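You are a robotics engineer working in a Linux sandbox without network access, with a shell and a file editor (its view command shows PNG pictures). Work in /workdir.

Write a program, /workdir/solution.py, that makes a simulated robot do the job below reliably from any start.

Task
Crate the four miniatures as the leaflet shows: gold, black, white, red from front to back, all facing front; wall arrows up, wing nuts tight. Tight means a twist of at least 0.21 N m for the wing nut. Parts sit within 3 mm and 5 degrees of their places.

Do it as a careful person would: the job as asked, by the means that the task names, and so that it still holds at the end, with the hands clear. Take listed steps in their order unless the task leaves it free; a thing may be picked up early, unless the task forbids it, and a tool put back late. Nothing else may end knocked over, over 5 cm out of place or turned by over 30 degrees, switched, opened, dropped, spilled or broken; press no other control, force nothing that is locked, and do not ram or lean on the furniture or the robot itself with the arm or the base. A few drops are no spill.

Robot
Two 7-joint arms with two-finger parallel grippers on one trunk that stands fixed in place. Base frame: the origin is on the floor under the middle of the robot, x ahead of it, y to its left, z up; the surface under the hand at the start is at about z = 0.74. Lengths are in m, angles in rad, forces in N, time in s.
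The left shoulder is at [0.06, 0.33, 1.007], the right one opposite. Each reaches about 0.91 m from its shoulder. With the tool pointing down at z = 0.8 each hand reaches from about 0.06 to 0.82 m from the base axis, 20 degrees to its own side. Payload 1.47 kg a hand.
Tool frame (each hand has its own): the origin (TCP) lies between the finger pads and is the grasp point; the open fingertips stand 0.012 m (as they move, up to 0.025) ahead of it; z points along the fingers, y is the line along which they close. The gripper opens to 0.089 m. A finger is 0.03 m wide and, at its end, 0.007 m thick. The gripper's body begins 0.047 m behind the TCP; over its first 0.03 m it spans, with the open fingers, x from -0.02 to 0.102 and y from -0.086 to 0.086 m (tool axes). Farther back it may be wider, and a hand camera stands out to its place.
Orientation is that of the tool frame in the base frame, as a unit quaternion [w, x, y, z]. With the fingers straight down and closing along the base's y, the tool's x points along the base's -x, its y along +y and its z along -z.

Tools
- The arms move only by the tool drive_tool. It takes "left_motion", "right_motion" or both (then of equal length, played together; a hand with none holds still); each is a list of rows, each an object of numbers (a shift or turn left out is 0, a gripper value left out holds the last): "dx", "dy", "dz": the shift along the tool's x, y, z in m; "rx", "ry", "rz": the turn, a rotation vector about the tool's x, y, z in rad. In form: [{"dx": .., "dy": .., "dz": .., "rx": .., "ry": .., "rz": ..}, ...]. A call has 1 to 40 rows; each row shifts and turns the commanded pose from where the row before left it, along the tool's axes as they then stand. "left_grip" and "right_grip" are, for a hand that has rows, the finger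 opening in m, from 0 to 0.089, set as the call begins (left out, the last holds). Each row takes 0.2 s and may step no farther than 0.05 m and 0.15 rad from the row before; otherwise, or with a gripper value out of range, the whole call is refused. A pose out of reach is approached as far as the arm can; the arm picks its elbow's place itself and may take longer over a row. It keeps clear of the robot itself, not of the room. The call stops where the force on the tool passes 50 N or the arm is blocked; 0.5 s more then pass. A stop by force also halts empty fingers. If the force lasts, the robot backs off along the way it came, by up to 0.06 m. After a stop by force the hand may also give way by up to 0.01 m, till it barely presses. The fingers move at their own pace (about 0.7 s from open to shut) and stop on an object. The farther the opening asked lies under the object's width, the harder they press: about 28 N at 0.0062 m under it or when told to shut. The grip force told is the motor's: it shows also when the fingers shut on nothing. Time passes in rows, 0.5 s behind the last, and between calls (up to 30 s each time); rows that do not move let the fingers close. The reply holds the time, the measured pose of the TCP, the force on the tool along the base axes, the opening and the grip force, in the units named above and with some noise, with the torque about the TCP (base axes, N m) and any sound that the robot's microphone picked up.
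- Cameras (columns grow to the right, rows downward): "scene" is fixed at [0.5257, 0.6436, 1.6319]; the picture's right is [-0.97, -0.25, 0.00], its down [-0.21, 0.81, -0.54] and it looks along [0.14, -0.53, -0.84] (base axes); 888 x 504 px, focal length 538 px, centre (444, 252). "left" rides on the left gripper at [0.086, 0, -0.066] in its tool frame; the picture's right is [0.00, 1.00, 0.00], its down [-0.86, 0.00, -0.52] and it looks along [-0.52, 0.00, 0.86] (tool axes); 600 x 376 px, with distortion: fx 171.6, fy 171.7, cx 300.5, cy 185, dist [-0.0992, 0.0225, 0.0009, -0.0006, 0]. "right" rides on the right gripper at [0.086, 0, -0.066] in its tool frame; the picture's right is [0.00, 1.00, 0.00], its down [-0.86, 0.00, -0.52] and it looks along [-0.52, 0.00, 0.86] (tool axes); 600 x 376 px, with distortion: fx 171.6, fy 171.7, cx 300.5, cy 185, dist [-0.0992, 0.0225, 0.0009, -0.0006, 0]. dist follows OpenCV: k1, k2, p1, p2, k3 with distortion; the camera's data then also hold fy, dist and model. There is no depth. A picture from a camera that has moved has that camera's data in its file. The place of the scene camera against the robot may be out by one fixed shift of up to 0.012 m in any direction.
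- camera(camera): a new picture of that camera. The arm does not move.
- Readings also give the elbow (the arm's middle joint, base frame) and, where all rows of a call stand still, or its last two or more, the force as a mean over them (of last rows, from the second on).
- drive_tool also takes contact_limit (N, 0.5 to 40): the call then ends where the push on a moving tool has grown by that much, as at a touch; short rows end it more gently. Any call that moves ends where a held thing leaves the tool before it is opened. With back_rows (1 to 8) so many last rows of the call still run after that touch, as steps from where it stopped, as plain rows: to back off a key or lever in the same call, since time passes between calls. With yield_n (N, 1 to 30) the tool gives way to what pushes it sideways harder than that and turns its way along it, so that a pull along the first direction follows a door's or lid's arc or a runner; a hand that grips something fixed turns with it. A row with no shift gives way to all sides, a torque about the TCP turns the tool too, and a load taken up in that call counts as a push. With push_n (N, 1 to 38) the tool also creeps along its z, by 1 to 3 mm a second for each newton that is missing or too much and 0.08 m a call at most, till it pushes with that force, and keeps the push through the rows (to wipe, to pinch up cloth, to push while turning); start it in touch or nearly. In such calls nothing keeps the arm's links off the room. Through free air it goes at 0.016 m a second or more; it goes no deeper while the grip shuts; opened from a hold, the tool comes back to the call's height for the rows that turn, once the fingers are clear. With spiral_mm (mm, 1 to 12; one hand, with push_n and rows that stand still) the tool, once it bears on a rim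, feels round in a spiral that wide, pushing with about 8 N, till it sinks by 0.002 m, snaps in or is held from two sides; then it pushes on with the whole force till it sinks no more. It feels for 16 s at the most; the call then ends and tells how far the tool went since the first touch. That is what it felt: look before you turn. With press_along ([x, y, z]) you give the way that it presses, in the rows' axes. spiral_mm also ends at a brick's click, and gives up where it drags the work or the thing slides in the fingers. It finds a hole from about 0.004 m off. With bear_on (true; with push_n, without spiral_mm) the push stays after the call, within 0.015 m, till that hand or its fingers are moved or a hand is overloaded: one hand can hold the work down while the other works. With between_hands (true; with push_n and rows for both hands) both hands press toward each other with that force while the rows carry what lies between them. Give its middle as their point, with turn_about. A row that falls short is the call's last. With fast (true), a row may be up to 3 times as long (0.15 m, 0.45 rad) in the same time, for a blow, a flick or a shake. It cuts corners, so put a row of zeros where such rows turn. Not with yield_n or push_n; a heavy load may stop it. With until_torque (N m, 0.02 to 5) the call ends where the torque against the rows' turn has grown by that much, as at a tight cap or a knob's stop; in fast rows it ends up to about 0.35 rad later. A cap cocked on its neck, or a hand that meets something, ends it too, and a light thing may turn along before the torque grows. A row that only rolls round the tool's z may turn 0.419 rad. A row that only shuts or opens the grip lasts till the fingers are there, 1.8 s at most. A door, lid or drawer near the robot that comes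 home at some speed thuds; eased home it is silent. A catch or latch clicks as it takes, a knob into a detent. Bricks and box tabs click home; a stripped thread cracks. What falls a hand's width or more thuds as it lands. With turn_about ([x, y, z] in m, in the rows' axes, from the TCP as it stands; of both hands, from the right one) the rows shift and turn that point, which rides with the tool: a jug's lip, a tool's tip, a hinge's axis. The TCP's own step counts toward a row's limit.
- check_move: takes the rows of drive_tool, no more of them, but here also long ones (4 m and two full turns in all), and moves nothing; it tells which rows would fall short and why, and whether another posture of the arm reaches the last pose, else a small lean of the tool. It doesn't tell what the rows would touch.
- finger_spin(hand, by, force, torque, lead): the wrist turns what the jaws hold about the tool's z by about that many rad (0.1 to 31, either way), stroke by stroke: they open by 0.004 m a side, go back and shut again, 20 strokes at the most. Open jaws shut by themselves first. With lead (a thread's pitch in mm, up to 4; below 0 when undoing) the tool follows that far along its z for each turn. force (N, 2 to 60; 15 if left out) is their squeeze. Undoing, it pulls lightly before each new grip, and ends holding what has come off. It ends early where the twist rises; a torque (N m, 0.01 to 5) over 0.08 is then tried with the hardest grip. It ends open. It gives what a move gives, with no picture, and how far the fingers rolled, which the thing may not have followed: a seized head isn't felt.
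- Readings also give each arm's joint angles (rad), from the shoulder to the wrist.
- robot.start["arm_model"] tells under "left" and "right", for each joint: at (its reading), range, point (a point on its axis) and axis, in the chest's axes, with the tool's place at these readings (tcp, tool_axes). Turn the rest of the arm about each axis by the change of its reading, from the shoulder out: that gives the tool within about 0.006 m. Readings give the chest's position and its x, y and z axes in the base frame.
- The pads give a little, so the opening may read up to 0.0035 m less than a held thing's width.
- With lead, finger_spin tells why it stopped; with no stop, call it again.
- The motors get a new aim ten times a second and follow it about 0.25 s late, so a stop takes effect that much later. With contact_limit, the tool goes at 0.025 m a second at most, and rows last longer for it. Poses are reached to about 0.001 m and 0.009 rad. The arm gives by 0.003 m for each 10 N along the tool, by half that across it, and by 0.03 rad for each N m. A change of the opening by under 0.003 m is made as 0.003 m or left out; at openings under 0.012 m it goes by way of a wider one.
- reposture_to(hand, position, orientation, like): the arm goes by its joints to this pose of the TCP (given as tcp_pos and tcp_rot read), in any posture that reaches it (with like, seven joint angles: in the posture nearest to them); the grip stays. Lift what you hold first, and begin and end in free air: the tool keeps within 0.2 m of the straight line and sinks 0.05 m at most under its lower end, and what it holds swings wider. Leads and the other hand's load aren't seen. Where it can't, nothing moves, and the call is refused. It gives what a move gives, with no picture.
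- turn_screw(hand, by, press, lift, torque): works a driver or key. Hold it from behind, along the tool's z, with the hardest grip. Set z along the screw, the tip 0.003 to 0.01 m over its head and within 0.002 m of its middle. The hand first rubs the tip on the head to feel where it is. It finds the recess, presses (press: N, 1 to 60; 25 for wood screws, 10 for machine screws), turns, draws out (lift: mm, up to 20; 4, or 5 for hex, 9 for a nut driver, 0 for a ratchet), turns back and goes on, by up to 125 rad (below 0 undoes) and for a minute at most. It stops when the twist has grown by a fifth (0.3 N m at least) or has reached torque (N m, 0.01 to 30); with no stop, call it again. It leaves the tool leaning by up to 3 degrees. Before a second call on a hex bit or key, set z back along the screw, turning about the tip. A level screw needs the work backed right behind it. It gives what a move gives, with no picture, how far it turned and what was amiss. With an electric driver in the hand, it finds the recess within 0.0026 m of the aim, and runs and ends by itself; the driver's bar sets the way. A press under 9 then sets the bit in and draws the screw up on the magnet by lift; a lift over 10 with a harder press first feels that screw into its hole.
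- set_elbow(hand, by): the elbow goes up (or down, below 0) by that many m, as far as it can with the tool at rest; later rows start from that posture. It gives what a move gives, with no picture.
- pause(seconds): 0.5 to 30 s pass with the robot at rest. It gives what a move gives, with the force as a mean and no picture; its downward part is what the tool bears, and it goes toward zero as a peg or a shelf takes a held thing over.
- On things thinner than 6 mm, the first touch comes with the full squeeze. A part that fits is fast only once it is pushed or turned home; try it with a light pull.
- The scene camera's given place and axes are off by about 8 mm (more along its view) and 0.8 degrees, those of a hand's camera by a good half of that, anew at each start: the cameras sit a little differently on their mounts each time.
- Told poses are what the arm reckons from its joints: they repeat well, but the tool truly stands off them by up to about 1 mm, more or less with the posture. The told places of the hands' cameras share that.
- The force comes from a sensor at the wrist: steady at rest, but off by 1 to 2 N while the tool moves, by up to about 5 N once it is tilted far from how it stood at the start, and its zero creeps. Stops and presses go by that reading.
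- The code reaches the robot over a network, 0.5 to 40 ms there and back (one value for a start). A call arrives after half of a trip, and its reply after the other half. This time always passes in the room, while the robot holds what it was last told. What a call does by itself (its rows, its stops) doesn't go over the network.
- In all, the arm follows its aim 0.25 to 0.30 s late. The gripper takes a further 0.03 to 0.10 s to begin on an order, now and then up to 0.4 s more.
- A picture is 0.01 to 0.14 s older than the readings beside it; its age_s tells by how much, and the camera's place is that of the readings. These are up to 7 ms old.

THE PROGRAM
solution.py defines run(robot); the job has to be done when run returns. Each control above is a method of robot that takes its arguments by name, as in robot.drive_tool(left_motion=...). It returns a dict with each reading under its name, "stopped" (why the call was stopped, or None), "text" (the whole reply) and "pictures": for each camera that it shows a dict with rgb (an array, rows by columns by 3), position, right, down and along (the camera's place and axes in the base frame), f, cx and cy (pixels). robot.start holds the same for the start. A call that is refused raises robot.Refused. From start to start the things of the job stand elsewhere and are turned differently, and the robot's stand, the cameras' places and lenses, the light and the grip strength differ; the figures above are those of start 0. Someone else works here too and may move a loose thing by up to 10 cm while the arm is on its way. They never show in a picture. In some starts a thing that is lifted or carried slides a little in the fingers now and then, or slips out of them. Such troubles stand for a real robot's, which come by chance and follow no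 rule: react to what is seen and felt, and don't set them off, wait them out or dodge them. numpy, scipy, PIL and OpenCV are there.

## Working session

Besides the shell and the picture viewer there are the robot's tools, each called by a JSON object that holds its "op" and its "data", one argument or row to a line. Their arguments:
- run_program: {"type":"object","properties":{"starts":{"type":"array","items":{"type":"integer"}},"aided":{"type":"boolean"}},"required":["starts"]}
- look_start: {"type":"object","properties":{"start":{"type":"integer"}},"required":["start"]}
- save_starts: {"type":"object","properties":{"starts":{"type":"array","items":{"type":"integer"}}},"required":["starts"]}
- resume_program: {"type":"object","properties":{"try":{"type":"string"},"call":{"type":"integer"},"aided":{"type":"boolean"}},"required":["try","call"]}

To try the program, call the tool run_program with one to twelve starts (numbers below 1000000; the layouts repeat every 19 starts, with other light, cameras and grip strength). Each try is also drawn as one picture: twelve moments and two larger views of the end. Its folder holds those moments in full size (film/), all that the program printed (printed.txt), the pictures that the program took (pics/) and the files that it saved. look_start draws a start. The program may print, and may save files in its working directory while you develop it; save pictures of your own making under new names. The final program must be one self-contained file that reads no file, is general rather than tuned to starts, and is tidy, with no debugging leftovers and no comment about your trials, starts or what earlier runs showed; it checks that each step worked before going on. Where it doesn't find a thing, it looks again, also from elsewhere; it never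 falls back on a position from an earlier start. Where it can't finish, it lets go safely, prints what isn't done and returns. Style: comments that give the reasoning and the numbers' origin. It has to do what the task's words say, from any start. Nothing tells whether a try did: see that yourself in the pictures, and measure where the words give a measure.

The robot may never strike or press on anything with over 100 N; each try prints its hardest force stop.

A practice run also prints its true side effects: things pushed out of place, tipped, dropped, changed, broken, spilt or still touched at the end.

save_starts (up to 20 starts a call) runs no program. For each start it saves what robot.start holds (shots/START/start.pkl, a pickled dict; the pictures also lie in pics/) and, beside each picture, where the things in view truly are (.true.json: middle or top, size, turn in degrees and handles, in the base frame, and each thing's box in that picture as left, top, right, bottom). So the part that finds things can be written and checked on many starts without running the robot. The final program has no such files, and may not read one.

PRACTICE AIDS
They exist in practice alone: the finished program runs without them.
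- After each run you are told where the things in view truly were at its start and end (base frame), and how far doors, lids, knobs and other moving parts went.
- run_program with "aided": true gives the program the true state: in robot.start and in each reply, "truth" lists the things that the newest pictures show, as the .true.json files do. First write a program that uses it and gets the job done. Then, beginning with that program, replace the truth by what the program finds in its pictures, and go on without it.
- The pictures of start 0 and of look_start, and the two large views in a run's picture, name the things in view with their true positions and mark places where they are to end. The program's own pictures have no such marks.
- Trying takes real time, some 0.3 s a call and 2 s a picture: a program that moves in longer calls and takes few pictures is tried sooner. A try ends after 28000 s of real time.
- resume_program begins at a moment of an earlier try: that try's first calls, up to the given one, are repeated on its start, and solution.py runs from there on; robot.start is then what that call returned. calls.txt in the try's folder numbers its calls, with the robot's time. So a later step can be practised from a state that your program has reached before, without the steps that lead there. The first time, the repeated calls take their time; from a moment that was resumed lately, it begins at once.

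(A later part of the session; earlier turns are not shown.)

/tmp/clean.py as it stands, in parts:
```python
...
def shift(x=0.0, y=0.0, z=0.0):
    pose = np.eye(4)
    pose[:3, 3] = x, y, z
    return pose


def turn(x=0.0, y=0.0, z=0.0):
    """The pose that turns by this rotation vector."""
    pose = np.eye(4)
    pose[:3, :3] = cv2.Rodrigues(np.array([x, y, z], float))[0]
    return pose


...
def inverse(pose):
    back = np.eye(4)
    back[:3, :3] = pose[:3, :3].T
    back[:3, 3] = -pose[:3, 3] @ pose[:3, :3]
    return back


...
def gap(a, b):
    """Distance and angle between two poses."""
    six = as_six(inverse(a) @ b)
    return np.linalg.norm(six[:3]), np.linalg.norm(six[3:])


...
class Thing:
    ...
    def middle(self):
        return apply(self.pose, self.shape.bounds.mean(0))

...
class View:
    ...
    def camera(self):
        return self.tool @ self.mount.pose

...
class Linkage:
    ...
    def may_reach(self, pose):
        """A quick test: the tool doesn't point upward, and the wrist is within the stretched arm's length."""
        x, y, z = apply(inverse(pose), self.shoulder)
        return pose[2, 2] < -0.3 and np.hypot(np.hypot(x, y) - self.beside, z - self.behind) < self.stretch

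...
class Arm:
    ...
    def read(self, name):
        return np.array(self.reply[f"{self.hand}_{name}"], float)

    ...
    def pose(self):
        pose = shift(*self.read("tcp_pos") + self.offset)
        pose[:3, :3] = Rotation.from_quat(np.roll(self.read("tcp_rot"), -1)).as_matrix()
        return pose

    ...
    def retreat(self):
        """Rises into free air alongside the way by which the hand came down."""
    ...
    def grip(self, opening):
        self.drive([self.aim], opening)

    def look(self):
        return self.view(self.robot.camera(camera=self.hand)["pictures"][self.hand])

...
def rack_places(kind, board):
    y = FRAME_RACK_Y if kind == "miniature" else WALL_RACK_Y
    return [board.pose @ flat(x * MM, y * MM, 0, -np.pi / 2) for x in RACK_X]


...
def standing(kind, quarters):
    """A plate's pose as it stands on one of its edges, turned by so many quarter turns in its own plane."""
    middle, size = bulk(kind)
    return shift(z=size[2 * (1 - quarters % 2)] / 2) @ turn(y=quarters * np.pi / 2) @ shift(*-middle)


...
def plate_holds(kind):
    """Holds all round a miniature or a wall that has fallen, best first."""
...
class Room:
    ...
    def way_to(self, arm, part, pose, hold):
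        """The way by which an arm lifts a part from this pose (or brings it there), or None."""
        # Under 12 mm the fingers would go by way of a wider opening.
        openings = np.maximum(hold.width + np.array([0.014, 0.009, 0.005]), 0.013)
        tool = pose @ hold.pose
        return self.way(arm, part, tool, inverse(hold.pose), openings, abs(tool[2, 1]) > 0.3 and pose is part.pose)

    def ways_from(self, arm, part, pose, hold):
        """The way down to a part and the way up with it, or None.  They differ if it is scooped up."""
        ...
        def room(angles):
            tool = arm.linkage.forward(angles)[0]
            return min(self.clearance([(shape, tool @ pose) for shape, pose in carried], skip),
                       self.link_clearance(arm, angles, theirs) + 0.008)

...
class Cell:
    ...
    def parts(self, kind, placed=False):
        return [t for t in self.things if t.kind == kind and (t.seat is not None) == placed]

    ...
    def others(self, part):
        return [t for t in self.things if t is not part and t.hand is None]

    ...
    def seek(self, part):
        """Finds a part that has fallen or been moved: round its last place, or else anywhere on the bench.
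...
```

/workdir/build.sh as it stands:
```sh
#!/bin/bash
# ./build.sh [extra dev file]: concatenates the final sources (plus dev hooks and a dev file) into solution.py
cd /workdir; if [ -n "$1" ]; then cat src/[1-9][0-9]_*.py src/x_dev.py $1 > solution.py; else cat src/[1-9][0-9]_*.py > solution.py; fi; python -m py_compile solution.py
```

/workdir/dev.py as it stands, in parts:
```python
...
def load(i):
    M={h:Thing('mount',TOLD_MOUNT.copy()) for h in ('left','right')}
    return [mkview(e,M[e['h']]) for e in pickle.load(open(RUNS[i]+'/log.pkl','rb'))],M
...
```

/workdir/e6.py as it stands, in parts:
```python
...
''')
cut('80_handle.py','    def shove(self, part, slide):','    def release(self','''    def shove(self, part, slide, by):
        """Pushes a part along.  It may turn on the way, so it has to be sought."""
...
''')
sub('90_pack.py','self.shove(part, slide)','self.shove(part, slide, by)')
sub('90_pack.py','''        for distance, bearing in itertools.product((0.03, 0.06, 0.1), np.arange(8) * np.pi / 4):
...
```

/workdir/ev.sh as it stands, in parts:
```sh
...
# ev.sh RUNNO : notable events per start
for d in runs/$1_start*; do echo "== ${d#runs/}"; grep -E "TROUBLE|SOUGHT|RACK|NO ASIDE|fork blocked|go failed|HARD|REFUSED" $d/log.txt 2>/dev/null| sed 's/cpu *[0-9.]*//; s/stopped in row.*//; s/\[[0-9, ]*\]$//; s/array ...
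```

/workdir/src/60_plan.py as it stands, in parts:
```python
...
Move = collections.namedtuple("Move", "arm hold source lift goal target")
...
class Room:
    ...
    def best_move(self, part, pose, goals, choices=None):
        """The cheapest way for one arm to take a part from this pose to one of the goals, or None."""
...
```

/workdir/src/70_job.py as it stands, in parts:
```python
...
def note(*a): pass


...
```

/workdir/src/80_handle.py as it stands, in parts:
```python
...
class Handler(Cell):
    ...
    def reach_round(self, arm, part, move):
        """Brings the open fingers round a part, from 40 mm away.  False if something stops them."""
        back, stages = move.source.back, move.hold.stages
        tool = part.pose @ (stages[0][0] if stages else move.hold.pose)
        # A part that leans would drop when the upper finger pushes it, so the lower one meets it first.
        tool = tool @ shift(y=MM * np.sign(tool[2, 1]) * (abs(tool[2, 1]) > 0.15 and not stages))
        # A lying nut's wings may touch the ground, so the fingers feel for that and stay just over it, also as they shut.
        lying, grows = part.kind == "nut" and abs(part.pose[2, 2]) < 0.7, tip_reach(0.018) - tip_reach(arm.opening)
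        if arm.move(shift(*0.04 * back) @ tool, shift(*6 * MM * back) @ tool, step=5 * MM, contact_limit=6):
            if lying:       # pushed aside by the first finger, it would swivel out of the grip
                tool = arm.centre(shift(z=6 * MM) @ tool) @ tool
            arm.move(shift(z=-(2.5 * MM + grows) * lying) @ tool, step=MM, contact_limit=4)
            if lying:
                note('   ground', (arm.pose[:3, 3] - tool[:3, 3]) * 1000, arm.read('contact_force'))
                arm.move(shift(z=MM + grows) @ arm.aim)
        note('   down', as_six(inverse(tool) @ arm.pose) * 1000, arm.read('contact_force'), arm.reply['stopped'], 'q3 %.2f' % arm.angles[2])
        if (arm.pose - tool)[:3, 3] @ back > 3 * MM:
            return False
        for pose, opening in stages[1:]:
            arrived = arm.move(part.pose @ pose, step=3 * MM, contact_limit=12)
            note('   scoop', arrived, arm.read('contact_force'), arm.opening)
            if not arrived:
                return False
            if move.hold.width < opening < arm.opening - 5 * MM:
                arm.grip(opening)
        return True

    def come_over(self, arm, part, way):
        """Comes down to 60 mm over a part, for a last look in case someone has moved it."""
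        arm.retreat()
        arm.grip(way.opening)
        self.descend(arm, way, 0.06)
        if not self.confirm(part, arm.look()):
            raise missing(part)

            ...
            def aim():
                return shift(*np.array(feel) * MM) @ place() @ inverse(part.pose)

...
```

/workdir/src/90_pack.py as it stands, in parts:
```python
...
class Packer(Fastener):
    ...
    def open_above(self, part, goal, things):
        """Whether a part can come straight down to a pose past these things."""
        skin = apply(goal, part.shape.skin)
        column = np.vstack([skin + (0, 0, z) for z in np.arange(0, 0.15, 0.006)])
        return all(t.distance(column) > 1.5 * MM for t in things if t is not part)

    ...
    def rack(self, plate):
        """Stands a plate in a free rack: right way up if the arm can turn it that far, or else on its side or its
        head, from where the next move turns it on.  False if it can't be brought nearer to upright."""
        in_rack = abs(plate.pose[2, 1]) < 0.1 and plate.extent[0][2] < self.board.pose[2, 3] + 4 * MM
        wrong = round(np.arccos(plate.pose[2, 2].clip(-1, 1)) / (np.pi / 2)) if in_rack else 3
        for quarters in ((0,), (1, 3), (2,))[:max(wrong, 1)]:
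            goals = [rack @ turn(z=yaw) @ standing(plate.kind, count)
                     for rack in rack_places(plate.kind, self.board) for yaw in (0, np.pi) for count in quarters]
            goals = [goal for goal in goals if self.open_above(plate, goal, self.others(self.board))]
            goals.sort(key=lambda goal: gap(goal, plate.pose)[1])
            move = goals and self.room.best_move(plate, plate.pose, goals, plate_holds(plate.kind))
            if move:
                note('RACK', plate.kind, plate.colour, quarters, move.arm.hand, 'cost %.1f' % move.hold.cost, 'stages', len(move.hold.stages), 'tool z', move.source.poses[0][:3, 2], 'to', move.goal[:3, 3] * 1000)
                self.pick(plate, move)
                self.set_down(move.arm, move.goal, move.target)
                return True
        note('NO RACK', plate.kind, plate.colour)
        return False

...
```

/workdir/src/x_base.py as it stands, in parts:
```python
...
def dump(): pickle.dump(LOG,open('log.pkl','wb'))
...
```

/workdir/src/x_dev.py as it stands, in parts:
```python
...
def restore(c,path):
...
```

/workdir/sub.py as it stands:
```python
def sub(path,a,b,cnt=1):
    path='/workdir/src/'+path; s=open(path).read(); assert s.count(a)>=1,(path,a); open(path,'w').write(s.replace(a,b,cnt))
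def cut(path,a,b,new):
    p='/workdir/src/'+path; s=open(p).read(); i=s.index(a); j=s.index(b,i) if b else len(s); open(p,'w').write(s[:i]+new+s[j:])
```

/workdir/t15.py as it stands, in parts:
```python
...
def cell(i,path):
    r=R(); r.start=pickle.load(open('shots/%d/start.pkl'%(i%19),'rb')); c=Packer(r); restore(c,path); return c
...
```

View /workdir/runs/049_start157/film.png

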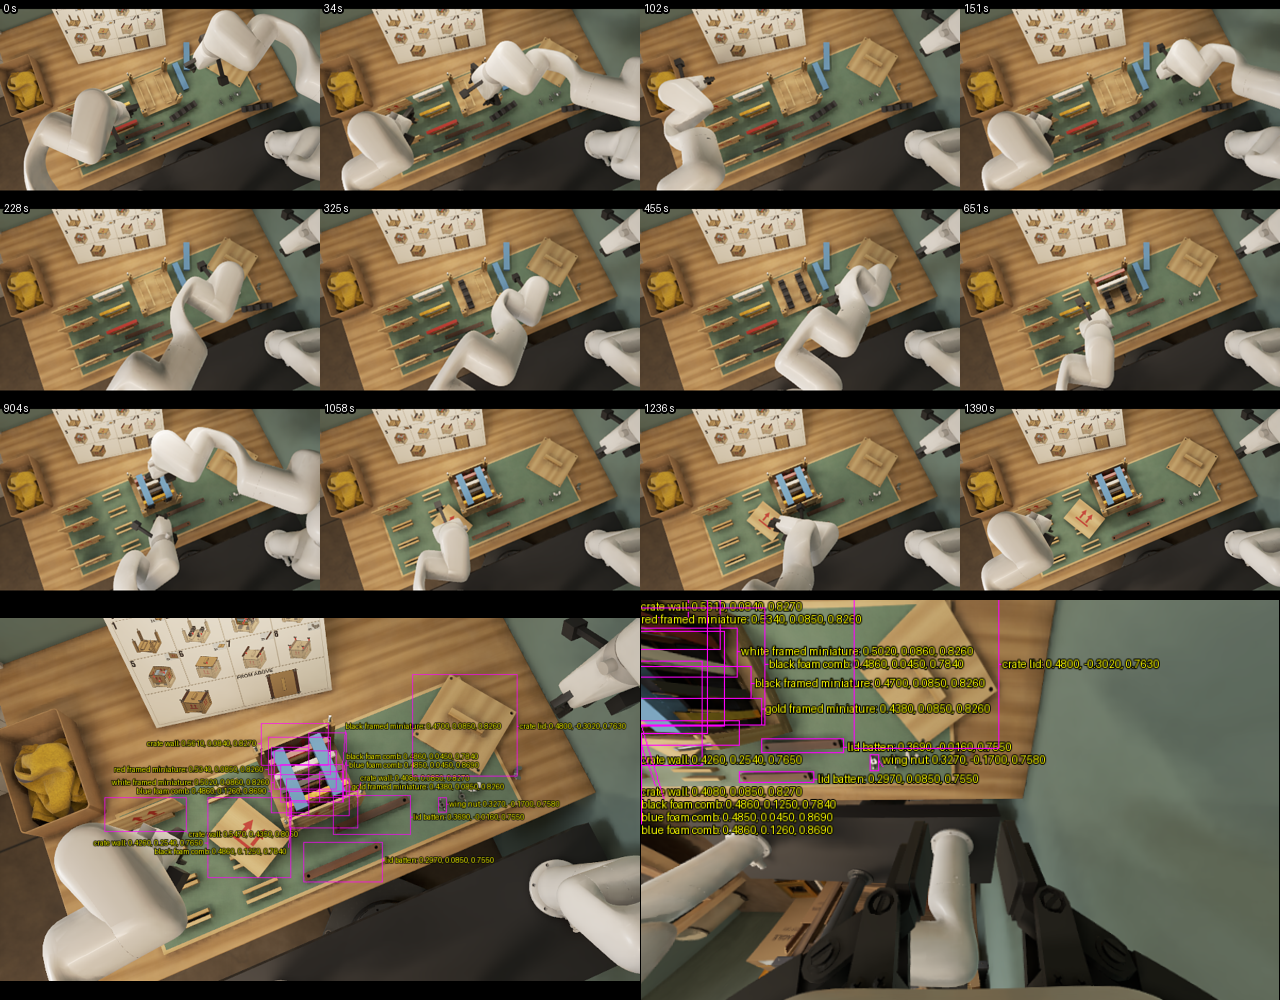

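```bash
cd /workdir && sed -n 1,125p src/60_plan.py; sed -n '/^def tip_reach/,/^# ----/p' src/20_shapes.py | head -60
```

```text
# ------------------------------------------------------------------ planning

# The tool in the part's frame; the shut jaws may stand closer than the width by the give.  A part that has
# to be scooped up is first raised in stages: each is the tool's pose and opening, in the frame in which it lay.
Hold = collections.namedtuple("Hold", "pose width give cost stages", defaults=[()])
# From a grasp up into free air; back is the direction in which the fingers come off the part.
Way = collections.namedtuple("Way", "poses angles opening cost back")
Move = collections.namedtuple("Move", "arm hold source lift goal target")
# Tipping a nut onto its base: the way down, the tool's poses in the nut's frame, and how the nut will stand.
Sweep = collections.namedtuple("Sweep", "arm way poses upright")
# Pushing a part along: the way down behind it, and the way up where it is left.
Slide = collections.namedtuple("Slide", "arm way end")

# Where the fingers take each kind of part, in mm: its width, the heights of the fingertips over
# its underside, and the places along it; best first.  Tips stay 1.5 mm or more over what it rests on.
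GRIPS = {
    "black comb": (26, (9, 13), (0, 32, -32)),
    "blue comb": (26, (16.5,), (0, 32, -32)),
    "miniature": (13, (72, 78), (0, 25, -25)),
    "wall": (5, (95,), (0, 25, -25)),
    "lid": (20, (8,), (0, 20, -20)),
    "batten": (18, (2.5,), (0, 30, -30, 62, -62)),
    "nut": (2.5, (NUT_BODY + 2, NUT_BODY + 3.5), (0,)),
}
# Set on its edge and tipped by this many degrees, a long part falls onto its next side: that is about 10 more
# than brings its middle over the edge, and leaves the lower finger clear of the mat.
TIPPED = {"black comb": 55, "blue comb": 56, "batten": 45}
PINCH = 20.0        # holds that cost this much leave it open how the part sits in the fingers
FINGER = 15.0       # half a finger's width, mm


def hold_at(rest, tips, yaw, lean, width, give, cost):
    """The hold on a part that lies in this pose, with the middle of the fingertips' edge at this point (mm)."""
    tool = pointing_down(np.array(tips) * MM, yaw, lean * DEG) @ shift(z=-tip_reach(width * MM))
    return Hold(inverse(rest) @ tool, width * MM, give * MM, cost)


@functools.lru_cache(maxsize=None)
def holds(kind):
    """The ways to hold a part, best first.  A lean along the part brings far and near places into reach."""
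    width, heights, places = GRIPS[kind]
    found, give = [], 14 if "comb" in kind else 2       # foam gives by about 9 mm
    for yaw, lean, height, along in itertools.product((0, np.pi), range(-40, 70, 10), heights, places):
        # With a lean, one corner of the tip is the lowest; it keeps that height.
        if kind != "nut" or lean == 0:
            found.append(hold_at(np.eye(4), (along, 0, height + FINGER * abs(np.sin(lean * DEG))), yaw, lean, width, give,
                                 (lean / 20) ** 2 + abs(along) / 12 + heights.index(height) - lean / 400))
    if kind == "nut":
        # Where the board's edge or a neighbour is in the way, any pinch will do to lay it elsewhere; best is one along its axis.
        # Leaning, the hand comes within 25 mm of the crate's side.
        for pose, yaw, (aside, lean) in itertools.product([resting(kind, roll)[0] for roll in RESTS[kind]], np.arange(12) * np.pi / 6,
                                                          ((0, 0), (6, 0), (-6, 0), (11, 0), (-11, 0), (-8, -25), (-4, -18))):
            tips = (aside * np.cos(yaw), aside * np.sin(yaw), 1.5 - FINGER * np.sin(lean * DEG))
            found.append(hold_at(pose, tips, yaw, lean, 32, 30, PINCH + abs(aside) / 6 - lean / 10 + 2 * abs(np.sin(yaw)) + abs(np.sin(2 * yaw))))
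    elif kind in TIPPED:
        # On its side or upside down, a long part is taken by its top, 7 to 9 mm deep.
        for roll, yaw, lean, along in itertools.product(RESTS[kind][1:], (0, np.pi), (0, 20, -20, 40), (0, 32, -32)):
            rest, (_, width, height) = resting(kind, roll)
            tips = 0.63 * height / MM + FINGER * abs(np.sin(lean * DEG)) / 2
            found.append(hold_at(rest, (along, 0, tips), yaw, lean, width / MM, give, 6 + (lean / 20) ** 2 + abs(along) / 12))
    return sorted(found, key=lambda hold: hold.cost)


def standing(kind, quarters):
    """A plate's pose as it stands on one of its edges, turned by so many quarter turns in its own plane."""
    middle, size = bulk(kind)
    return shift(z=size[2 * (1 - quarters % 2)] / 2) @ turn(y=quarters * np.pi / 2) @ shift(*-middle)


def scoop_stages(kind, quarters, hold, side, slant, reach):
    """One finger slants down past the edge of a lying plate, by this reach, and raises that edge about the opposite
    one until the plate lies along its pad.  Only then does it slide deeper, and the other finger close in by steps."""
    rest, (_, size) = standing(kind, quarters), bulk(kind)
    edge, pivot = shift(0, side * hold.width / 2, size[2 * (1 - quarters % 2)]), shift(0, side * hold.width / 2, 0)
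    tool, stages = rest @ hold.pose, []
    # In the final hold the tips' deeper corner lies this much farther over the edge.
    deeper = edge[2, 3] - apply(tool, (0, 0, tip_reach(hold.width)))[2] + FINGER * MM * abs(tool[2, 0]) - reach
    wide = (hold.width + reach * np.sin(slant)) / np.cos(slant) + 10 * MM
    # For each stage: the share of the slant that the plate is raised by, the finger's distance from it, and the opening.
    steps = [(0, 1.5 * MM, wide)] + [(share, -MM, wide) for share in (0, 0.25, 0.5, 0.75, 1)]
    steps += [(1.0, 0, opening) for opening in np.arange(wide, hold.width + 8 * MM, -0.01)] + [(1.0, 0, hold.width)]
    for share, apart, opening in steps:
        opened = shift(0, side * (apart - (opening - hold.width) / 2), deeper * (apart != 0)) @ tool @ shift(
            z=tip_reach(hold.width) - tip_reach(opening))
        stages.append((inverse(rest) @ pivot @ turn(x=side * slant * share) @ inverse(pivot)
                       @ edge @ turn(x=side * slant * (1 - share)) @ inverse(edge) @ opened, opening))
    return stages


@functools.lru_cache(maxsize=None)
def plate_holds(kind):
    """Holds all round a miniature or a wall that has fallen, best first."""
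    width, size, found = GRIPS[kind][0], bulk(kind)[1] / MM, []
    for quarters, yaw, lean, share in itertools.product(range(4), (0, np.pi), (0, 20, -20, 40, -40, 60, -60), (0, 0.5, -0.5, 1, -1)):
        length, height = size[[2, 0] if quarters % 2 else [0, 2]]
        for depth in (18, 11):
            tips = (share * (length / 2 - FINGER), 0, height - depth + FINGER * abs(np.sin(lean * DEG)) * (depth > 15))
            hold = hold_at(standing(kind, quarters), tips, yaw, lean, width, 2, (lean / 30) ** 2 + abs(share) + (18 - depth) / 5)
            found.append(hold)
            for side, slant, reach in itertools.product(SIDES, (32, 40, 48), (17, 13, 9, 6.5)) if depth > 15 and abs(lean) < 30 else ():
                found.append(hold._replace(cost=hold.cost + slant / 30 + abs(lean) / 10 + 50 / reach,
                                           stages=scoop_stages(kind, quarters, hold, side, slant * DEG, reach * MM)))
    return sorted(found, key=lambda hold: hold.cost)


class Room:
    """What is known to stand where, and ways for the arms through it."""

    ROOMY = 0.025       # kept on swings, whose exact path the robot chooses
    CLOSE = 0.0008      # kept by the fingers on straight moves

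    def __init__(self, arms):
        self.arms, self.things, self.fixtures = arms, [], []
        self.failures = []      # tool poses at which a grasp has failed
        arms[0].other, arms[1].other = arms[::-1]

    def furnish(self, board, front, right):
        """The bench, the wall on its right, the shelves (from 1.45 m) and the leaflet.  That stands anywhere
        behind the board and leans back by more than 30 degrees, so a wedge along the board is kept free."""
        back, top = MAT[0] + BOARD_RIM + 5, (1.45 - board.pose[2, 3]) / MM
        solids = (box((front / MM, 900), (-900, 900), (-60, -BOARD_THICK), drawn=False),
                  box((-1200, 900), (right / MM - 100, right / MM), (-300, 900), drawn=False),
                  box((-900, 900), (-900, 900), (top, top + 100), drawn=False),
def tip_reach(opening):
    """How far the fingertips stand ahead of the TCP: they swing on 55 mm links,
    which gives the stated 12 mm when open and 25 mm when nearly shut."""
    return np.sqrt(0.055 ** 2 - (opening / 2 - 0.009) ** 2) - 0.030


@functools.lru_cache(maxsize=None)
def gripper_at(half, tip, camera):
    solids = [Solid([(x * sx, y * sy, z) for sx, sy in CORNERS
                     for x, y, z in ((24, 52, -45), (40, 52, -160))], drawn=False)]
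    if camera:      # with its stalk, and the block on the other side
        solids += [slab(((75, -72), (96, -60), (108, -81), (87, -94)), (-13, 13), drawn=False),
                   slab(((30, -125), (30, -108), (75, -76), (80, -88)), (-5, 5), drawn=False),
                   box((-56, -25), (-22, 22), (-120, -78), drawn=False)]
    for side in SIDES:
        def out(*ys):
            return [side * (half + y) for y in ys]

        knuckle = (list(itertools.product((-16, 16), out(1, 16), (tip - 38, tip - 58)))
                   + list(itertools.product((-10, 10), out(np.clip(88 - half, 42, 51)), (tip - 64, tip - 84)))
                   + list(itertools.product((-16, 16), (side * 15, side * 35), (-50,))))
        solids += [box((-15, 15), out(0, 7), (tip - 38, tip)),
                   box((-12, 12), out(7, 13), (tip - 38, tip - 12), drawn=False),
                   Solid(knuckle, drawn=False)]
    return Shape(solids, spacing=2.0)


def gripper_shape(opening, camera=True):
    """The gripper in the tool's frame; only the pads' edges are sharp enough to fit."""
    opening = round(max(opening, 0.0) * 4000) / 4000
    return gripper_at(opening / 2 / MM, tip_reach(opening) / MM, camera)
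```

```bash
cd /workdir && sed -n '125,351p' src/60_plan.py | sed -n '/    def way_to/,/    def sweep/p' | head -120; grep -n "1093\|1094\|111[0-4]" runs/049_start157/calls.txt | head -5 | cut -c1-200; ls runs/049_start157/film | head -20
```

```text
    def way_to(self, arm, part, pose, hold):
        """The way by which an arm lifts a part from this pose (or brings it there), or None."""
        # Under 12 mm the fingers would go by way of a wider opening.
        openings = np.maximum(hold.width + np.array([0.014, 0.009, 0.005]), 0.013)
        tool = pose @ hold.pose
        return self.way(arm, part, tool, inverse(hold.pose), openings, abs(tool[2, 1]) > 0.3 and pose is part.pose)

    def ways_from(self, arm, part, pose, hold):
        """The way down to a part and the way up with it, or None.  They differ if it is scooped up."""
        if not hold.stages:
            way = self.way_to(arm, part, pose, hold)
            return way and (way, way)
        (first, opening), (last, _) = hold.stages[0], hold.stages[-1]
        source = self.way(arm, part, pose @ first, None, [opening], True)
        for tool, opening in hold.stages[1:] if source else ():
            if self.posture(arm, pose @ tool) is None or self.clearance([(gripper_shape(opening), pose @ tool)], [part], 0.003) < self.CLOSE:
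                return None
        # The edge that it turns about may touch something, and then slides up along that.
        raised = shift(z=0.02) @ pose @ last @ shift(z=-8 * MM) @ inverse(hold.pose)
        if source and self.clearance([(part.shape, raised)], [part, self.leaflet], 0.003) > 0:
            lift = self.way(arm, part, pose @ last, inverse(hold.pose), [hold.width], False)
            return lift and (source, lift)
        return None

    def best_move(self, part, pose, goals, choices=None):
        """The cheapest way for one arm to take a part from this pose to one of the goals, or None."""
        best, least = None, np.inf
        for hold in choices or [hold for hold in holds(part.kind) if hold.cost < PINCH]:
            if hold.cost >= least:
                break
            for arm in self.arms:
                reached = [goal for goal in goals if arm.linkage.may_reach(goal @ hold.pose)]
                tool = pose @ (hold.stages[0][0] if hold.stages else hold.pose)
                ways = reached and arm.linkage.may_reach(tool) and self.ways_from(arm, part, pose, hold)
                for goal in reached if ways else ():
                    target = self.way_to(arm, part, goal, hold)
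                    if target:
                        move = Move(arm, hold, *ways, goal, target)
                        cost = hold.cost + move.source.cost + target.cost + 0.1 * np.abs(move.lift.angles - target.angles).max()
                        if cost < least and self.joins(part, move):
                            best, least = move, cost
                        if len(goals) > 4:
                            break
            least -= 0.05 if best else 0        # a fair move ends the search soon
        return best

    def sweep(self, nut, pose):
515:515 1093.6 s drive_tool
516:516 1094.8 s drive_tool
522:522 1110.6 s drive_tool
523:523 1111.5 s drive_tool
524:524 1113.1 s drive_tool
00_0s.png
01_34s.png
02_102s.png
03_151s.png
04_228s.png
05_325s.png
06_455s.png
07_651s.png
08_904s.png
09_1058s.png
10_1236s.png
11_1390s.png
```

```bash
cd /workdir && sed -n '125,351p' src/60_plan.py | sed -n '/    def way(/,/    def way_to/p'; sed -n '/    def slide(/,$p' src/60_plan.py; cat t15.py | head -50; grep -hE "RACK |shut|scoop False" runs/0[34]*/log.txt | grep -A1 "stages [1-9]" | grep -v "^--" | sed 's/cpu *[0-9.]*//; s/  */ /g; s/to \[.*//' | paste - - | cut -c1-130 | sort -k2 | uniq | head -40
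```

```text
    def way(self, arm, part, tool, carried, openings, slide_in):
        """The way by which a hand comes to this pose, with the first of the openings that fits, or None.
        carried is the part's pose on the tool on the way back, if it is to come along.  The hand comes
        straight down, or slides in along itself for the last 40 mm."""
        angles = self.posture(arm, tool)
        if angles is None:
            return None
        back = -tool[:3, 2] if slide_in else np.array([0, 0, 1.0])
        for cost, opening in enumerate(openings):
            gripper = gripper_shape(opening)
            if all(self.clearance([(gripper, shift(*z * back) @ tool)], [part], 0.003) > self.CLOSE for z in (0, 0.015)):
                break
        else:
            return None
        # Better an arm on its own side, with the wrist's roll far from its stops, and a pose that hasn't failed.
        cost = 0.4 * cost + 15 * max(-tool[1, 3] * arm.side - 0.12, 0) + 0.3 * max(abs(angles[6]) - 2.4, 0)
        cost += 3 * sum(np.abs((tool - failed)[:3] * (1, 1, 1, 20)).max() < 0.25 for failed in self.failures)
        if part.kind == "nut" and tool[2, 3] > 0.85:        # on its stud, it will be turned clockwise
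            cost += max(-arm.linkage.wrist_up * angles[6], 0)
        poses, free, inward = [tool], None, unit((arm.linkage.shoulder - tool[:3, 3]) * (1, 1, 0))
        while len(poses) < 20:
            # Straight up while that is in reach; then, once the part is free, up and toward the shoulder.
            up = 0.02 * (back if len(poses) < 3 else np.array([0, 0, 1.0]))
            for aside, step in enumerate([up, 0.02 * inward + (0, 0, 0.01)][:1 + (up[2] == 0.02)]):
                tool = shift(*step) @ poses[-1]
                movers = [(gripper, tool)] + ([] if carried is None else [(part.shape, tool @ carried)])
                higher = self.posture(arm, tool, angles)
                if higher is not None and self.clearance(movers[:1 + aside], [part], 0.005) > (0.004 if aside else self.CLOSE):
                    cost += 0.15 * aside
                    break
            else:
                return free
            poses, angles = poses + [tool], higher
            if tool[2, 3] - poses[0][2, 3] > 0.075 and self.clearance(movers, [part]) >= self.ROOMY:
                free = Way(poses, angles, opening, cost, back)
                low = np.vstack([apply(at, shape.corners) for shape, at in movers]).min(0)
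                if not self.near(np.r_[tool[:2, 3] - 0.13, low[2] - self.ROOMY], tool[:3, 3] + 0.13, [part] + self.fixtures):
                    break
        return free

    def way_to(self, arm, part, pose, hold):
    def slide(self, part, by):
        """How shut fingers can push a lying part along by this much, from behind its middle, or None."""
        ahead, skin, fingers = unit(by), apply(part.pose, part.shape.skin), gripper_shape(0)
        # 3 mm up, it clears what it lies on.  It may leave the leaflet's wedge, but not enter it.
        steps = [shift(*by * share) for share in np.linspace(0, 1, int(np.linalg.norm(by) / 0.015) + 1)[1:]]
        skip = [part, self.leaflet] if by[0] < 0.01 else [part]
        if self.clearance([(part.shape, shift(z=3 * MM) @ step @ part.pose) for step in steps], skip, MM) <= 0:
            return None
        # The tips go 1.5 mm over the bench, the mat or a rack's cleats; best with the finger's flat in front.
        heights = self.leaflet.pose[2, 3] + np.array([1.5 - BOARD_THICK, 1.5, 14.5, 20.5]) * MM
        for height, lean, aside, quarter in itertools.product(heights, (0, 25 * DEG, -25 * DEG), (0, 8 * MM, -8 * MM), (1, 3, 0, 2)):
            tips = np.r_[part.middle[:2], height + FINGER * MM * abs(np.sin(lean))] + aside * np.cross((0, 0, 1), ahead)
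            over = pointing_down(tips, np.arctan2(ahead[1], ahead[0]) + quarter * np.pi / 2, lean) @ shift(z=-tip_reach(0))
            # They come down 4 mm short of where they meet it, with 2.5 mm of their height at least.
            met = (back for back in np.arange(0.1, 0, -2 * MM)
                   if fingers.clearance(apply(inverse(shift(*-back * ahead) @ over), skin - (0, 0, 2.5 * MM)), MM).min() <= 0)
            touch = self.clearance([(fingers, over)], self.things, MM) > 0 and next(met, None)
            for arm in self.arms if touch else ():
                tool, end = shift(*-(touch + 5 * MM) * ahead) @ over, shift(*-touch * ahead) @ over
                ways = [self.way(arm, part, pose, None, [0.0], False) for pose in (tool, steps[-1] @ end)]
                if (all(ways) and ways[0].cost < 2 and np.abs(ways[0].angles - ways[1].angles).max() < 1
                        and self.clearance([(fingers, step @ end) for step in steps], [part], 0.003) > self.CLOSE):
                    return Slide(arm, *ways)
        return None

    def within_grasp(self, part):
        """Whether a hand can get at a part as it lies: to take it up, or to tip it if it is a lying nut."""
        if part.kind == "nut" and nut_roll(part.pose):
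            return bool(self.sweep(part, part.pose))
        choices = plate_holds(part.kind) if part.kind in RACK_DEPTH else [hold for hold in holds(part.kind) if hold.cost < PINCH]
        return any(self.ways_from(arm, part, part.pose, hold) for hold in choices for arm in self.arms)

    def joins(self, part, move):
        """Whether there are routes to the one way, and with the part from there to the other."""
        arm, empty = move.arm, [(gripper_shape(move.source.opening), np.eye(4))]
        loaded = empty + [(part.shape, inverse(move.hold.pose))]
        return (self.route(arm, arm.park, move.source.angles, empty, arm.other.parked_hull)
                and self.route(arm, move.lift.angles, move.target.angles, loaded, arm.other.parked_hull, [part]))

    def route(self, arm, start, goal, carried, theirs, skip=(), share=1.0):
        """Postures that lead from start to goal with room all round, or None.  carried lists the
        (shape, pose) pairs on the tool; share is how much of the usual room will do.
        Raising the shoulder gives the detours."""
        def room(angles):
            tool = arm.linkage.forward(angles)[0]
            return min(self.clearance([(shape, tool @ pose) for shape, pose in carried], skip),
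                       self.link_clearance(arm, angles, theirs) + 0.008)

        def free(a, b):
            count = int(np.abs((b - a) * (12, 12, 8, 10, 6, 6, 4)).max()) + 1
            return all(room(a + (b - a) * (k + 1) / count) > needed for k in range(count))

        needed, raised = share * min(0.018, 0.8 * room(start), 0.8 * room(goal)), -np.eye(7)[1]
        options = [[]] + [vias for up in (0.15, -0.1, 0.3, 0.5) for vias in (
            [(start + goal) / 2 + up * raised], [start + up * raised], [goal + up * raised],
            [start + up * raised, goal + up * raised])] + [[arm.park], [start + 0.3 * raised, arm.park, goal + 0.3 * raised]]
        for vias in options:
            if all(via[1] > -1.25 for via in vias) and all(map(free, [start] + vias, vias + [goal])):
                return vias + [goal]
        return None

    def camera_posture(self, arm, point, distance, yaw):
        """A posture within the arm's reach from which the camera looks down at a point, about as asked; or None."""
        empty = [(gripper_shape(arm.opening), np.eye(4))]
        for farther, aside, lean in itertools.product((1, 1.15, 1.35), (0, 25, -25, 55, -55), (20, 5, 35, -10, 50)):
            tool = pointing_down((0, 0, 0), yaw + aside * DEG, lean * DEG)
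            camera = tool @ TOLD_MOUNT
            tool[:3, 3] = point - camera[:3, 3] - farther * distance * camera[:3, 2]
            angles = self.posture(arm, tool)
            # Close by its own shoulder the arm can't swing on.
            if (angles is not None and abs(angles[0]) < 1.5 and self.clearance([(empty[0][0], tool)]) >= self.ROOMY
                    and self.route(arm, arm.park, angles, empty, arm.other.parked_hull)):
                return angles
        return None

    def watch_postures(self, arm, point, theirs):
        """Postures, nearest first, from which the camera sees a point from the front corner on the arm's own
        side.  The hand stands upright enough to fit in there; the point lies toward the wide picture's side."""
        for distance, bearing, mirror in itertools.product((0.17, 0.2, 0.24, 0.28, 0.33), (50, 65, 35, 80), SIDES):
            yaw = np.pi - arm.side * bearing * DEG
            away = turn(z=yaw)[:3, 0]
            tool = turn(*30 * DEG * np.cross((0, 0, 1), away)) @ pointing_down((0, 0, 0), yaw + mirror * np.pi / 2, 20 * DEG)
            tool[:3, 3] = point + distance * (away + (0, 0, 0.55)) - (tool @ TOLD_MOUNT)[:3, 3]
            angles = self.posture(arm, tool)
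            if (angles is not None and self.link_clearance(arm, angles, theirs) > 0.02
                    and self.clearance([(gripper_shape(arm.opening), tool)]) >= self.ROOMY):
                yield angles
# offline planning test: t15.py RUNDIR... (uses survey.pkl)
from t14 import *
exec(open('src/x_dev.py').read().replace("with open('log.txt','a') as f: print(","print(").replace(",file=f)",")").replace("Arm.view=_v",""))
import dev; dev.note=lambda *a: print(*a) if a[0][0]!=' ' and a[0] not in('SAVE','HOME','PULL') and (V or a[0]!='MOVE') and not (a[0]=='ASIDE' and a[1]=='nut' and a[2] and not V) else None
V=os.environ.get('V')
def cell(i,path):
    r=R(); r.start=pickle.load(open('shots/%d/start.pkl'%(i%19),'rb')); c=Packer(r); restore(c,path); return c
class Dry(Packer):
    def pick(s,p,m): s.p=p; p.move=m; p.stray=False; p.seat=None
    def set_down(s,arm,goal,way):
        p=s.p; p.pose=goal
        if p.kind in TIPPED and abs(goal[2,:3]).max()<.99:
            r=90*round(np.arctan2(*p.pose[2,1:3])/(np.pi/2)-.01*np.sign(p.pose[2,1])); p.pose=flat(*p.middle[:2],s.board.pose[2,3],yaw_of(p.pose))@resting(p.kind,r)[0]
        p.stray=p.kind in RACK_DEPTH and goal[2,2]<.9
    def look_closer(s,p): p.vague=False; bed(p,s.board)
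    def stand_up(s,p):
        s.look_closer(p); w=nut_roll(p.pose) and s.room.sweep(p,p.pose)
        if w: p.pose=p.pose@w.upright
        elif nut_roll(p.pose): print('NOTIP',np.round(p.middle[:2]*1000))
        return bool(w)
    def leave(s,p,m): p.seat=inverse(s.crate.pose)@shift(z=-LET_GO[p.kind]*MM)@m.goal; s.arrange(); return True
    def look_at(s,*a): return []
    def follow_crate(s,*a): pass
    def start_thread(s,a,p,seat): p.seat=seat; s.arrange()
    def screw_down(s,p): p.tight=True
    def persist(s,f,*a): return f(*a)
    def insert(s,a,way,place,entry,enough):
        p=s.p; m=p.move; a.held=p; p.hand=a.hand; p.pose=inverse(m.hold.pose)
        low=a.linkage.solve(way.poses[0],way.angles); th=np.vstack([a.hull(way.angles),a.hull(low)]); pt=place()[:3,3]+(0,0,entry)
        for q in itertools.islice(s.room.watch_postures(a.other,pt,th),4):
            r=s.room.route(a.other,a.other.park,q,[(gripper_shape(.04),np.eye(4))],a.hull(way.angles))
            if r: break
        else: print('   NO WATCH',p.kind)
        a.held=p.hand=None; return True
    def drag(s,p,g):
        m=s.room.best_move(p,p.pose,[g@p.seat]); m or print('   NO DRAG'); s.arrange([s.crate],[g])
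if __name__=='__main__':
  for d in sys.argv[1:]:
    n=int(d.split('start')[1]); c=cell(n,d+'/survey.pkl'); c.__class__=Dry; print('layout',n%19,d); t0=time.time()
    for t,k in zip(c.parts('miniature'),('black','red','gold','white')): t.colour=k
    if d[-2:]=='45': c.parts('nut')[3].pose=flat(.5849,-.4033,.74,-1.7)@resting('nut',90)[0]
    for t in c.things:
        if t.kind in GRIPS or t.kind=='crate': bed(t,c.board)
    try: c.fill(c.crate.pose)
    except Exception as e: print('  FAIL',19-len(c.pending()),repr(e) if isinstance(e,Trouble) else traceback.format_exc()[-300:])
    print('cpu %.0f'%(time.time()-t0))
1328.1 RACK wall None (0,) left cost 10.1 stages 9 tool z [ 0.39 0.61 -0.69] 	1381.6 shut 0.0 [-0.2 -1.5 1.5] 19.9
 819.3 RACK wall None (0,) left cost 4.5 stages 9 tool z [ 0.83 0.14 -0.53] 	 859.9 shut 5.2 [-1.4 0.8 -1. ] 26.3
1261.5 RACK wall None (0,) left cost 9.6 stages 9 tool z [ 0.4 0.61 -0.69] 	1312.5 shut 0.0 [-0.5 -1.4 1.2] 19.5
1062.1 RACK wall None (0,) left cost 9.6 stages 9 tool z [ 0.42 0.58 -0.7 ] 	1114.2 shut 0.0 [-0.5 -1.3 1. ] 19.4
1129.4 RACK wall None (0,) left cost 9.6 stages 9 tool z [ 0.42 0.58 -0.7 ] 	1180.6 shut 0.0 [ 0. -0.6 1. ] 19.2
1195.9 RACK wall None (0,) left cost 9.6 stages 9 tool z [ 0.42 0.6 -0.68] 	1246.1 shut 0.0 [ 0.1 -1.4 1.7] 19.2
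```

```bash
cd /workdir && ./build.sh && cat > t65.py <<'E'
from t15 import *
c=cell(157,'runs/049_start157/step9.pkl')
W=c.parts('wall'); w=min(W,key=lambda t:t.middle[0]); print([t.middle for t in W], c.board.pose[:3,3])
e=pickle.load(open('runs/049_start157/end.pkl','rb')); P=[t for t in e['things'] if t['kind']=='wall' and t['stray']][0]['pose']
w.pose=P; w.pose=shift(*(np.array([.38893,.23222,.76608])-w.middle))@turn(z=0)@P; w.stray=True
print(w.middle,w.pose[:3,:3])
pickle.dump(w.pose,open('/tmp/wpose.pkl','wb'))
H=plate_holds('wall'); seen=collections.Counter(); t0=time.time()
for h in H:
    for a in c.arms:
        tool=w.pose@(h.stages[0][0] if h.stages else h.pose)
        if a.linkage.may_reach(tool) and c.room.ways_from(a,w,w.pose,h):
            goals=[rack@turn(z=yaw)@standing('wall',q) for q in range(4) for rack in rack_places('wall',c.board) for yaw in (0,np.pi)]
            ok=[k//8 for k,g in enumerate(goals) if c.open_above(w,g,c.others(c.board)) and a.linkage.may_reach(g@h.pose) and c.room.way_to(a,w,g,h)]
            print('%.1f'%h.cost,a.hand,len(h.stages),tool[:3,2],tool[:3,3]*1e3,sorted(set(ok)))
print(time.time()-t0)
E
python t65.py 2>&1 | tail -50; grep -n "104[3-9]\.\|106[0-3]\." runs/049_start157/calls.txt | head
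```

```text
[0.39 0.23 0.77] [[-0.87  0.02  0.49]
 [-0.49  0.   -0.87]
 [-0.02 -1.    0.01]]
6.9 left 9 [ 0.68  0.38 -0.63] [320.42 193.44 780.29] [3]
6.9 right 9 [ 0.68  0.38 -0.63] [320.42 193.44 780.29] []
6.9 left 9 [ 0.68  0.38 -0.63] [320.42 193.44 780.29] [3]
7.2 left 9 [ 0.6   0.33 -0.73] [323.81 195.39 781.99] [3]
7.2 right 9 [ 0.6   0.33 -0.73] [323.81 195.39 781.99] []
7.2 left 9 [ 0.6   0.33 -0.73] [323.81 195.39 781.99] [3]
7.7 left 9 [ 0.6   0.33 -0.73] [333.94 177.57 782.2 ] [3]
7.7 right 9 [ 0.6   0.33 -0.73] [333.94 177.57 782.2 ] []
7.7 left 9 [ 0.6   0.33 -0.73] [333.94 177.57 782.2 ] [3]
9.0 left 8 [ 0.68  0.38 -0.63] [318.12 192.14 781.07] [3]
9.0 right 8 [ 0.68  0.38 -0.63] [318.12 192.14 781.07] []
9.0 left 8 [ 0.68  0.38 -0.63] [318.12 192.14 781.07] [3]
9.3 left 9 [ 0.6   0.33 -0.73] [321.38 194.02 782.94] [3]
9.3 right 9 [ 0.6   0.33 -0.73] [321.38 194.02 782.94] []
9.3 left 9 [ 0.6   0.33 -0.73] [321.38 194.02 782.94] [3]
9.5 left 8 [ 0.68  0.38 -0.63] [328.25 174.32 781.28] [3]
9.5 right 8 [ 0.68  0.38 -0.63] [328.25 174.32 781.28] []
9.5 left 8 [ 0.68  0.38 -0.63] [328.25 174.32 781.28] [3]
9.6 left 9 [ 0.39  0.61 -0.69] [325.82 186.81 784.73] [3]
9.6 left 9 [ 0.39  0.61 -0.69] [325.82 186.81 784.73] [0, 3]
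9.8 right 9 [ 0.6   0.33 -0.73] [311.25 211.84 782.73] []
9.8 left 9 [ 0.6   0.33 -0.73] [331.51 176.2  783.15] [3]
9.8 right 9 [ 0.6   0.33 -0.73] [331.51 176.2  783.15] []
9.8 left 9 [ 0.6   0.33 -0.73] [311.25 211.84 782.73] [3]
9.8 left 9 [ 0.6   0.33 -0.73] [331.51 176.2  783.15] [3]
9.8 right 9 [ 0.81  0.06 -0.59] [323.87 181.65 782.69] [2]
10.1 left 9 [ 0.39  0.61 -0.69] [315.69 204.63 784.52] [3]
10.1 left 9 [ 0.39  0.61 -0.69] [335.95 168.99 784.93] [0, 3]
10.1 right 9 [ 0.73  0.01 -0.68] [327.57 183.73 784.76] [2]
10.1 left 9 [ 0.39  0.61 -0.69] [315.69 204.63 784.52] [0, 3]
10.1 left 9 [ 0.39  0.61 -0.69] [335.95 168.99 784.93] [0, 3]
10.6 left 9 [-0.36 -0.61 -0.71] [430.87 313.22 787.26] [1, 2]
10.6 left 9 [-0.36 -0.61 -0.71] [430.87 313.22 787.26] [1, 2]
10.6 right 9 [ 0.73  0.01 -0.68] [337.7  165.91 784.97] []
11.7 left 9 [ 0.39  0.61 -0.69] [323.41 185.41 785.67] [3]
11.7 left 9 [ 0.39  0.61 -0.69] [323.41 185.41 785.67] [0, 3]
12.0 right 8 [ 0.81  0.06 -0.59] [321.56 180.37 783.47] [2]
12.2 left 9 [ 0.39  0.61 -0.69] [313.28 203.23 785.47] [3]
12.2 left 9 [ 0.39  0.61 -0.69] [333.54 167.59 785.88] [0, 3]
12.2 right 9 [ 0.73  0.01 -0.68] [325.13 182.4  785.71] [2]
12.2 left 9 [ 0.39  0.61 -0.69] [313.28 203.23 785.47] [0, 3]
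12.2 left 9 [ 0.39  0.61 -0.69] [333.54 167.59 785.88] [0, 3]
12.5 right 8 [ 0.81  0.06 -0.59] [331.69 162.55 783.67] []
12.7 left 9 [-0.36 -0.61 -0.71] [433.23 314.62 788.32] [1, 2]
12.7 left 9 [-0.36 -0.61 -0.71] [433.23 314.62 788.32] [1, 2]
12.7 right 9 [ 0.73  0.01 -0.68] [335.26 164.57 785.91] []
23.370405435562134
495:495 1043.5 s drive_tool
496:496 1046.9 s drive_tool
497:497 1048.3 s reposture_to
506:506 1060.3 s reposture_to
507:507 1060.3 s camera
508:508 1062.1 s reposture_to
509:509 1062.1 s camera
```

```bash
cd /workdir && python - <<'E'
from sub import *
sub('60_plan.py', '''    one until the plate lies along its pad.  Only then does it slide deeper, and the other finger close in by steps."""
''', '''    one until the plate lies along its pad.  Only then does it slide deeper, and the other finger close in by steps.
    The pad can push the plate but not pull it, so it keeps inside that arc."""
''')
sub('60_plan.py', '''        stages.append((inverse(rest) @ pivot @ turn(x=side * slant * share) @ inverse(pivot)
''', '''        stages.append((inverse(rest) @ shift(z=-INSIDE * share) @ pivot @ turn(x=side * slant * share) @ inverse(pivot)
''')
sub('60_plan.py', '''FINGER = 15.0       # half a finger's width, mm
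''', '''FINGER = 15.0       # half a finger's width, mm
# As one edge of a plate is raised, the other may sink off a rack's cleats; that draws the raised one back by this much.
INSIDE = 0.016
''')
sub('90_pack.py', '''        wrong = round(np.arccos(plate.pose[2, 2].clip(-1, 1)) / (np.pi / 2)) if in_rack else 3
        for quarters in ((0,), (1, 3), (2,))[:max(wrong, 1)]:
            goals = [rack @ turn(z=yaw) @ standing(plate.kind, count)
                     for rack in rack_places(plate.kind, self.board) for yaw in (0, np.pi) for count in quarters]
            goals = [goal for goal in goals if self.open_above(plate, goal, self.others(self.board))]
            goals.sort(key=lambda goal: gap(goal, plate.pose)[1])
            move = goals and self.room.best_move(plate, plate.pose, goals, plate_holds(plate.kind))
            if move:
''', '''        wrong = round(np.arccos(plate.pose[2, 2].clip(-1, 1)) / (np.pi / 2)) if in_rack else 3
        # A sure hold counts for more than a move saved: scoops that cost over 6 get hardly 10 mm under the plate.
        for (low, high), quarters in itertools.product(((0, 6), (6, 9), (9, np.inf)), ((0,), (1, 3), (2,))[:max(wrong, 1)]):
            goals = [rack @ turn(z=yaw) @ standing(plate.kind, count)
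                     for rack in rack_places(plate.kind, self.board) for yaw in (0, np.pi) for count in quarters]
            goals = [goal for goal in goals if self.open_above(plate, goal, self.others(self.board))]
            goals.sort(key=lambda goal: gap(goal, plate.pose)[1])
            choices = [hold for hold in plate_holds(plate.kind) if low <= hold.cost + 3 * self.room.failed(plate.pose, hold) < high]
            move = goals and self.room.best_move(plate, plate.pose, goals, choices)
            if move:
''')
sub('60_plan.py', '''        cost += 3 * sum(np.abs((tool - failed)[:3] * (1, 1, 1, 20)).max() < 0.25 for failed in self.failures)
''', '''        cost += 3 * self.failures_at(tool)
''')
sub('60_plan.py', '''    def way(self, arm, part, tool, carried, openings, slide_in):''', '''    def failures_at(self, tool):
        """How many grasps have failed within about 20 mm and 15 degrees of a pose."""
        return sum(np.abs((tool - failed)[:3] * (1, 1, 1, 12)).max() < 0.25 for failed in self.failures)

    def way(self, arm, part, tool, carried, openings, slide_in):''')
sub('90_pack.py', "hold.cost + 3 * self.room.failed(plate.pose, hold) < high]", "hold.cost + 3 * self.room.failures_at(plate.pose @ first_pose(hold)) < high]")
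sub('60_plan.py', "                tool = pose @ (hold.stages[0][0] if hold.stages else hold.pose)\n", "                tool = pose @ first_pose(hold)\n")
sub('80_handle.py', "        tool = part.pose @ (stages[0][0] if stages else move.hold.pose)\n", "        tool = part.pose @ first_pose(move.hold)\n")
sub('60_plan.py', '''def hold_at(rest,''', '''def first_pose(hold):
    """Where the tool first comes to the part."""
    return hold.stages[0][0] if hold.stages else hold.pose


def hold_at(rest,''')
E
cat > src/x31.py <<'E'

def run(robot):
    global INSIDE
    c=Packer(robot); note('CELL',c); restore(c,'/workdir/runs/049_start157/step9.pkl')
    for a in c.arms: a.offset=np.zeros(3); a.aim=a.pose; a.parked=False
    w=min(c.parts('wall'),key=lambda t:t.middle[0]); w.pose=pickle.load(open('/tmp/wpose.pkl','rb')); w.stray=True
    arm=c.left
    for k,(ins,lo,hi) in enumerate([(.016,9.55,9.65),(0,6,9),(.016,6,9),(.016,8.9,9.35),(.016,9.55,99),(.016,0,99),(.016,0,99)]):
      try:
        INSIDE=ins; plate_holds.cache_clear(); c.seek(w)
        for h in [h for h in plate_holds('wall') if lo<=h.cost<hi]:
            ways=arm.linkage.may_reach(w.pose@first_pose(h)) and c.room.ways_from(arm,w,w.pose,h)
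            if ways: break
        else: note('TRIAL',k,'no hold'); continue
        m=Move(arm,h,*ways,None,None); w.move=m; p0=w.middle
        c.come_over(arm,w,m.source); ok=c.reach_round(arm,w,m); arm.grip(0)
        note('TRIAL',k,ins,'cost %.2f'%h.cost,(w.pose@first_pose(h))[:3,2],p0*1e3,ok,'opening %.1f'%(arm.opening*1e3),arm.read('contact_force'))
        robot.camera(camera='scene'); arm.look()
        if arm.opening>.003:
            arm.move(shift(z=.02)@arm.aim,step=.005); note('TRIAL lifted',arm.opening,arm.read('contact_force'),arm.read('moment')); arm.move(shift(z=-.02)@arm.aim,step=.005,contact_limit=5)
        arm.grip(h.stages[0][1])
        arm.move(*[w.pose@p for p,o in h.stages[:6][::-1]],step=.005,contact_limit=8)
        arm.move(arm.aim@shift(z=-.03),step=.005); arm.retreat()
      except Exception: note(traceback.format_exc())
E
./build.sh src/x31.py
```

```text
(no output)
```

{"op": "resume_program", "data": {
  "try": "049_start157",
  "call": 509
}}

```text
start 157: the program crashed; ended at 1062 s after 0 calls; force stops 0; side effects: none; picture: runs/050_start157/film.png
truly, at the start (base frame, m): gold framed miniature middle [0.467, 0.27, 0.794], turned -90.0 degrees; crate wall middle [0.547, 0.435, 0.805], turned -90.0 degrees; black framed miniature middle [0.307, 0.27, 0.794], turned -90.0 degrees; crate wall middle [0.467, 0.435, 0.805], turned -90.0 degrees; white framed miniature middle [0.547, 0.27, 0.794], turned -90.0 degrees; crate wall middle [0.387, 0.435, 0.805], turned -90.0 degrees; red framed miniature middle [0.387, 0.27, 0.794], turned -90.0 degrees; crate wall middle [0.307, 0.435, 0.805], turned -90.0 degrees; black foam comb middle [0.356, 0.002, 0.762], turned 11.0 degrees; blue foam comb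 middle [0.507, -0.05, 0.761], turned -90.0 degrees; lid batten middle [0.344, 0.193, 0.755], turned -2.0 degrees; black foam comb middle [0.245, -0.308, 0.759], turned 165.0 degrees; blue foam comb middle [0.583, -0.114, 0.761], turned -113.0 degrees; lid batten middle [0.297, 0.085, 0.755], turned 0.0 degrees; crate lid middle [0.48, -0.302, 0.763], turned 125.0 degrees; wing nut middle [0.327, -0.17, 0.758], turned 0.0 degrees
truly, at the end (base frame, m): gold framed miniature middle [0.438, 0.085, 0.826], turned -90.0 degrees; crate wall middle [0.547, 0.435, 0.805], turned -90.0 degrees; black framed miniature middle [0.47, 0.085, 0.826], turned -90.0 degrees; crate wall middle [0.389, 0.233, 0.765], turned 26.0 degrees; white framed miniature middle [0.502, 0.086, 0.826], turned -90.0 degrees; crate wall middle [0.561, 0.084, 0.827], turned -90.0 degrees; red framed miniature middle [0.534, 0.085, 0.826], turned -90.0 degrees; crate wall middle [0.408, 0.085, 0.827], turned -90.0 degrees; black foam comb middle [0.486, 0.125, 0.784], turned -90.0 degrees; blue foam comb middle [0.485, 0.045, 0.869], turned -90.0 degrees; lid batten middle [0.369, -0.016, 0.755], turned 0.0 degrees; black foam comb middle [0.486, 0.045, 0.784], turned 90.0 degrees; blue foam comb middle [0.486, 0.126, 0.869], turned -89.0 degrees; lid batten middle [0.297, 0.085, 0.755], turned 0.0 degrees; crate lid middle [0.48, -0.302, 0.763], turned 125.0 degrees; wing nut middle [0.327, -0.17, 0.758], turned 0.0 degrees
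Traceback (most recent call last):
  File "solution.py", line 2931, in run
    c=Packer(robot); note('CELL',c); restore(c,'/workdir/runs/049_start157/step9.pkl')
  File "solution.py", line 1756, in __init__
    self.arms = self.left, self.right = [Arm(robot, hand) for hand in ("left", "right")]
                                         ~~~^^^^^^^^^^^^^
  File "solution.py", line 664, in __init__
    self.offset, picture = np.zeros(3), robot.start["pictures"][hand]
                                        ~~~~~~~~~~~~~~~~~~~~~~~^^^^^^
KeyError: 'right'
```

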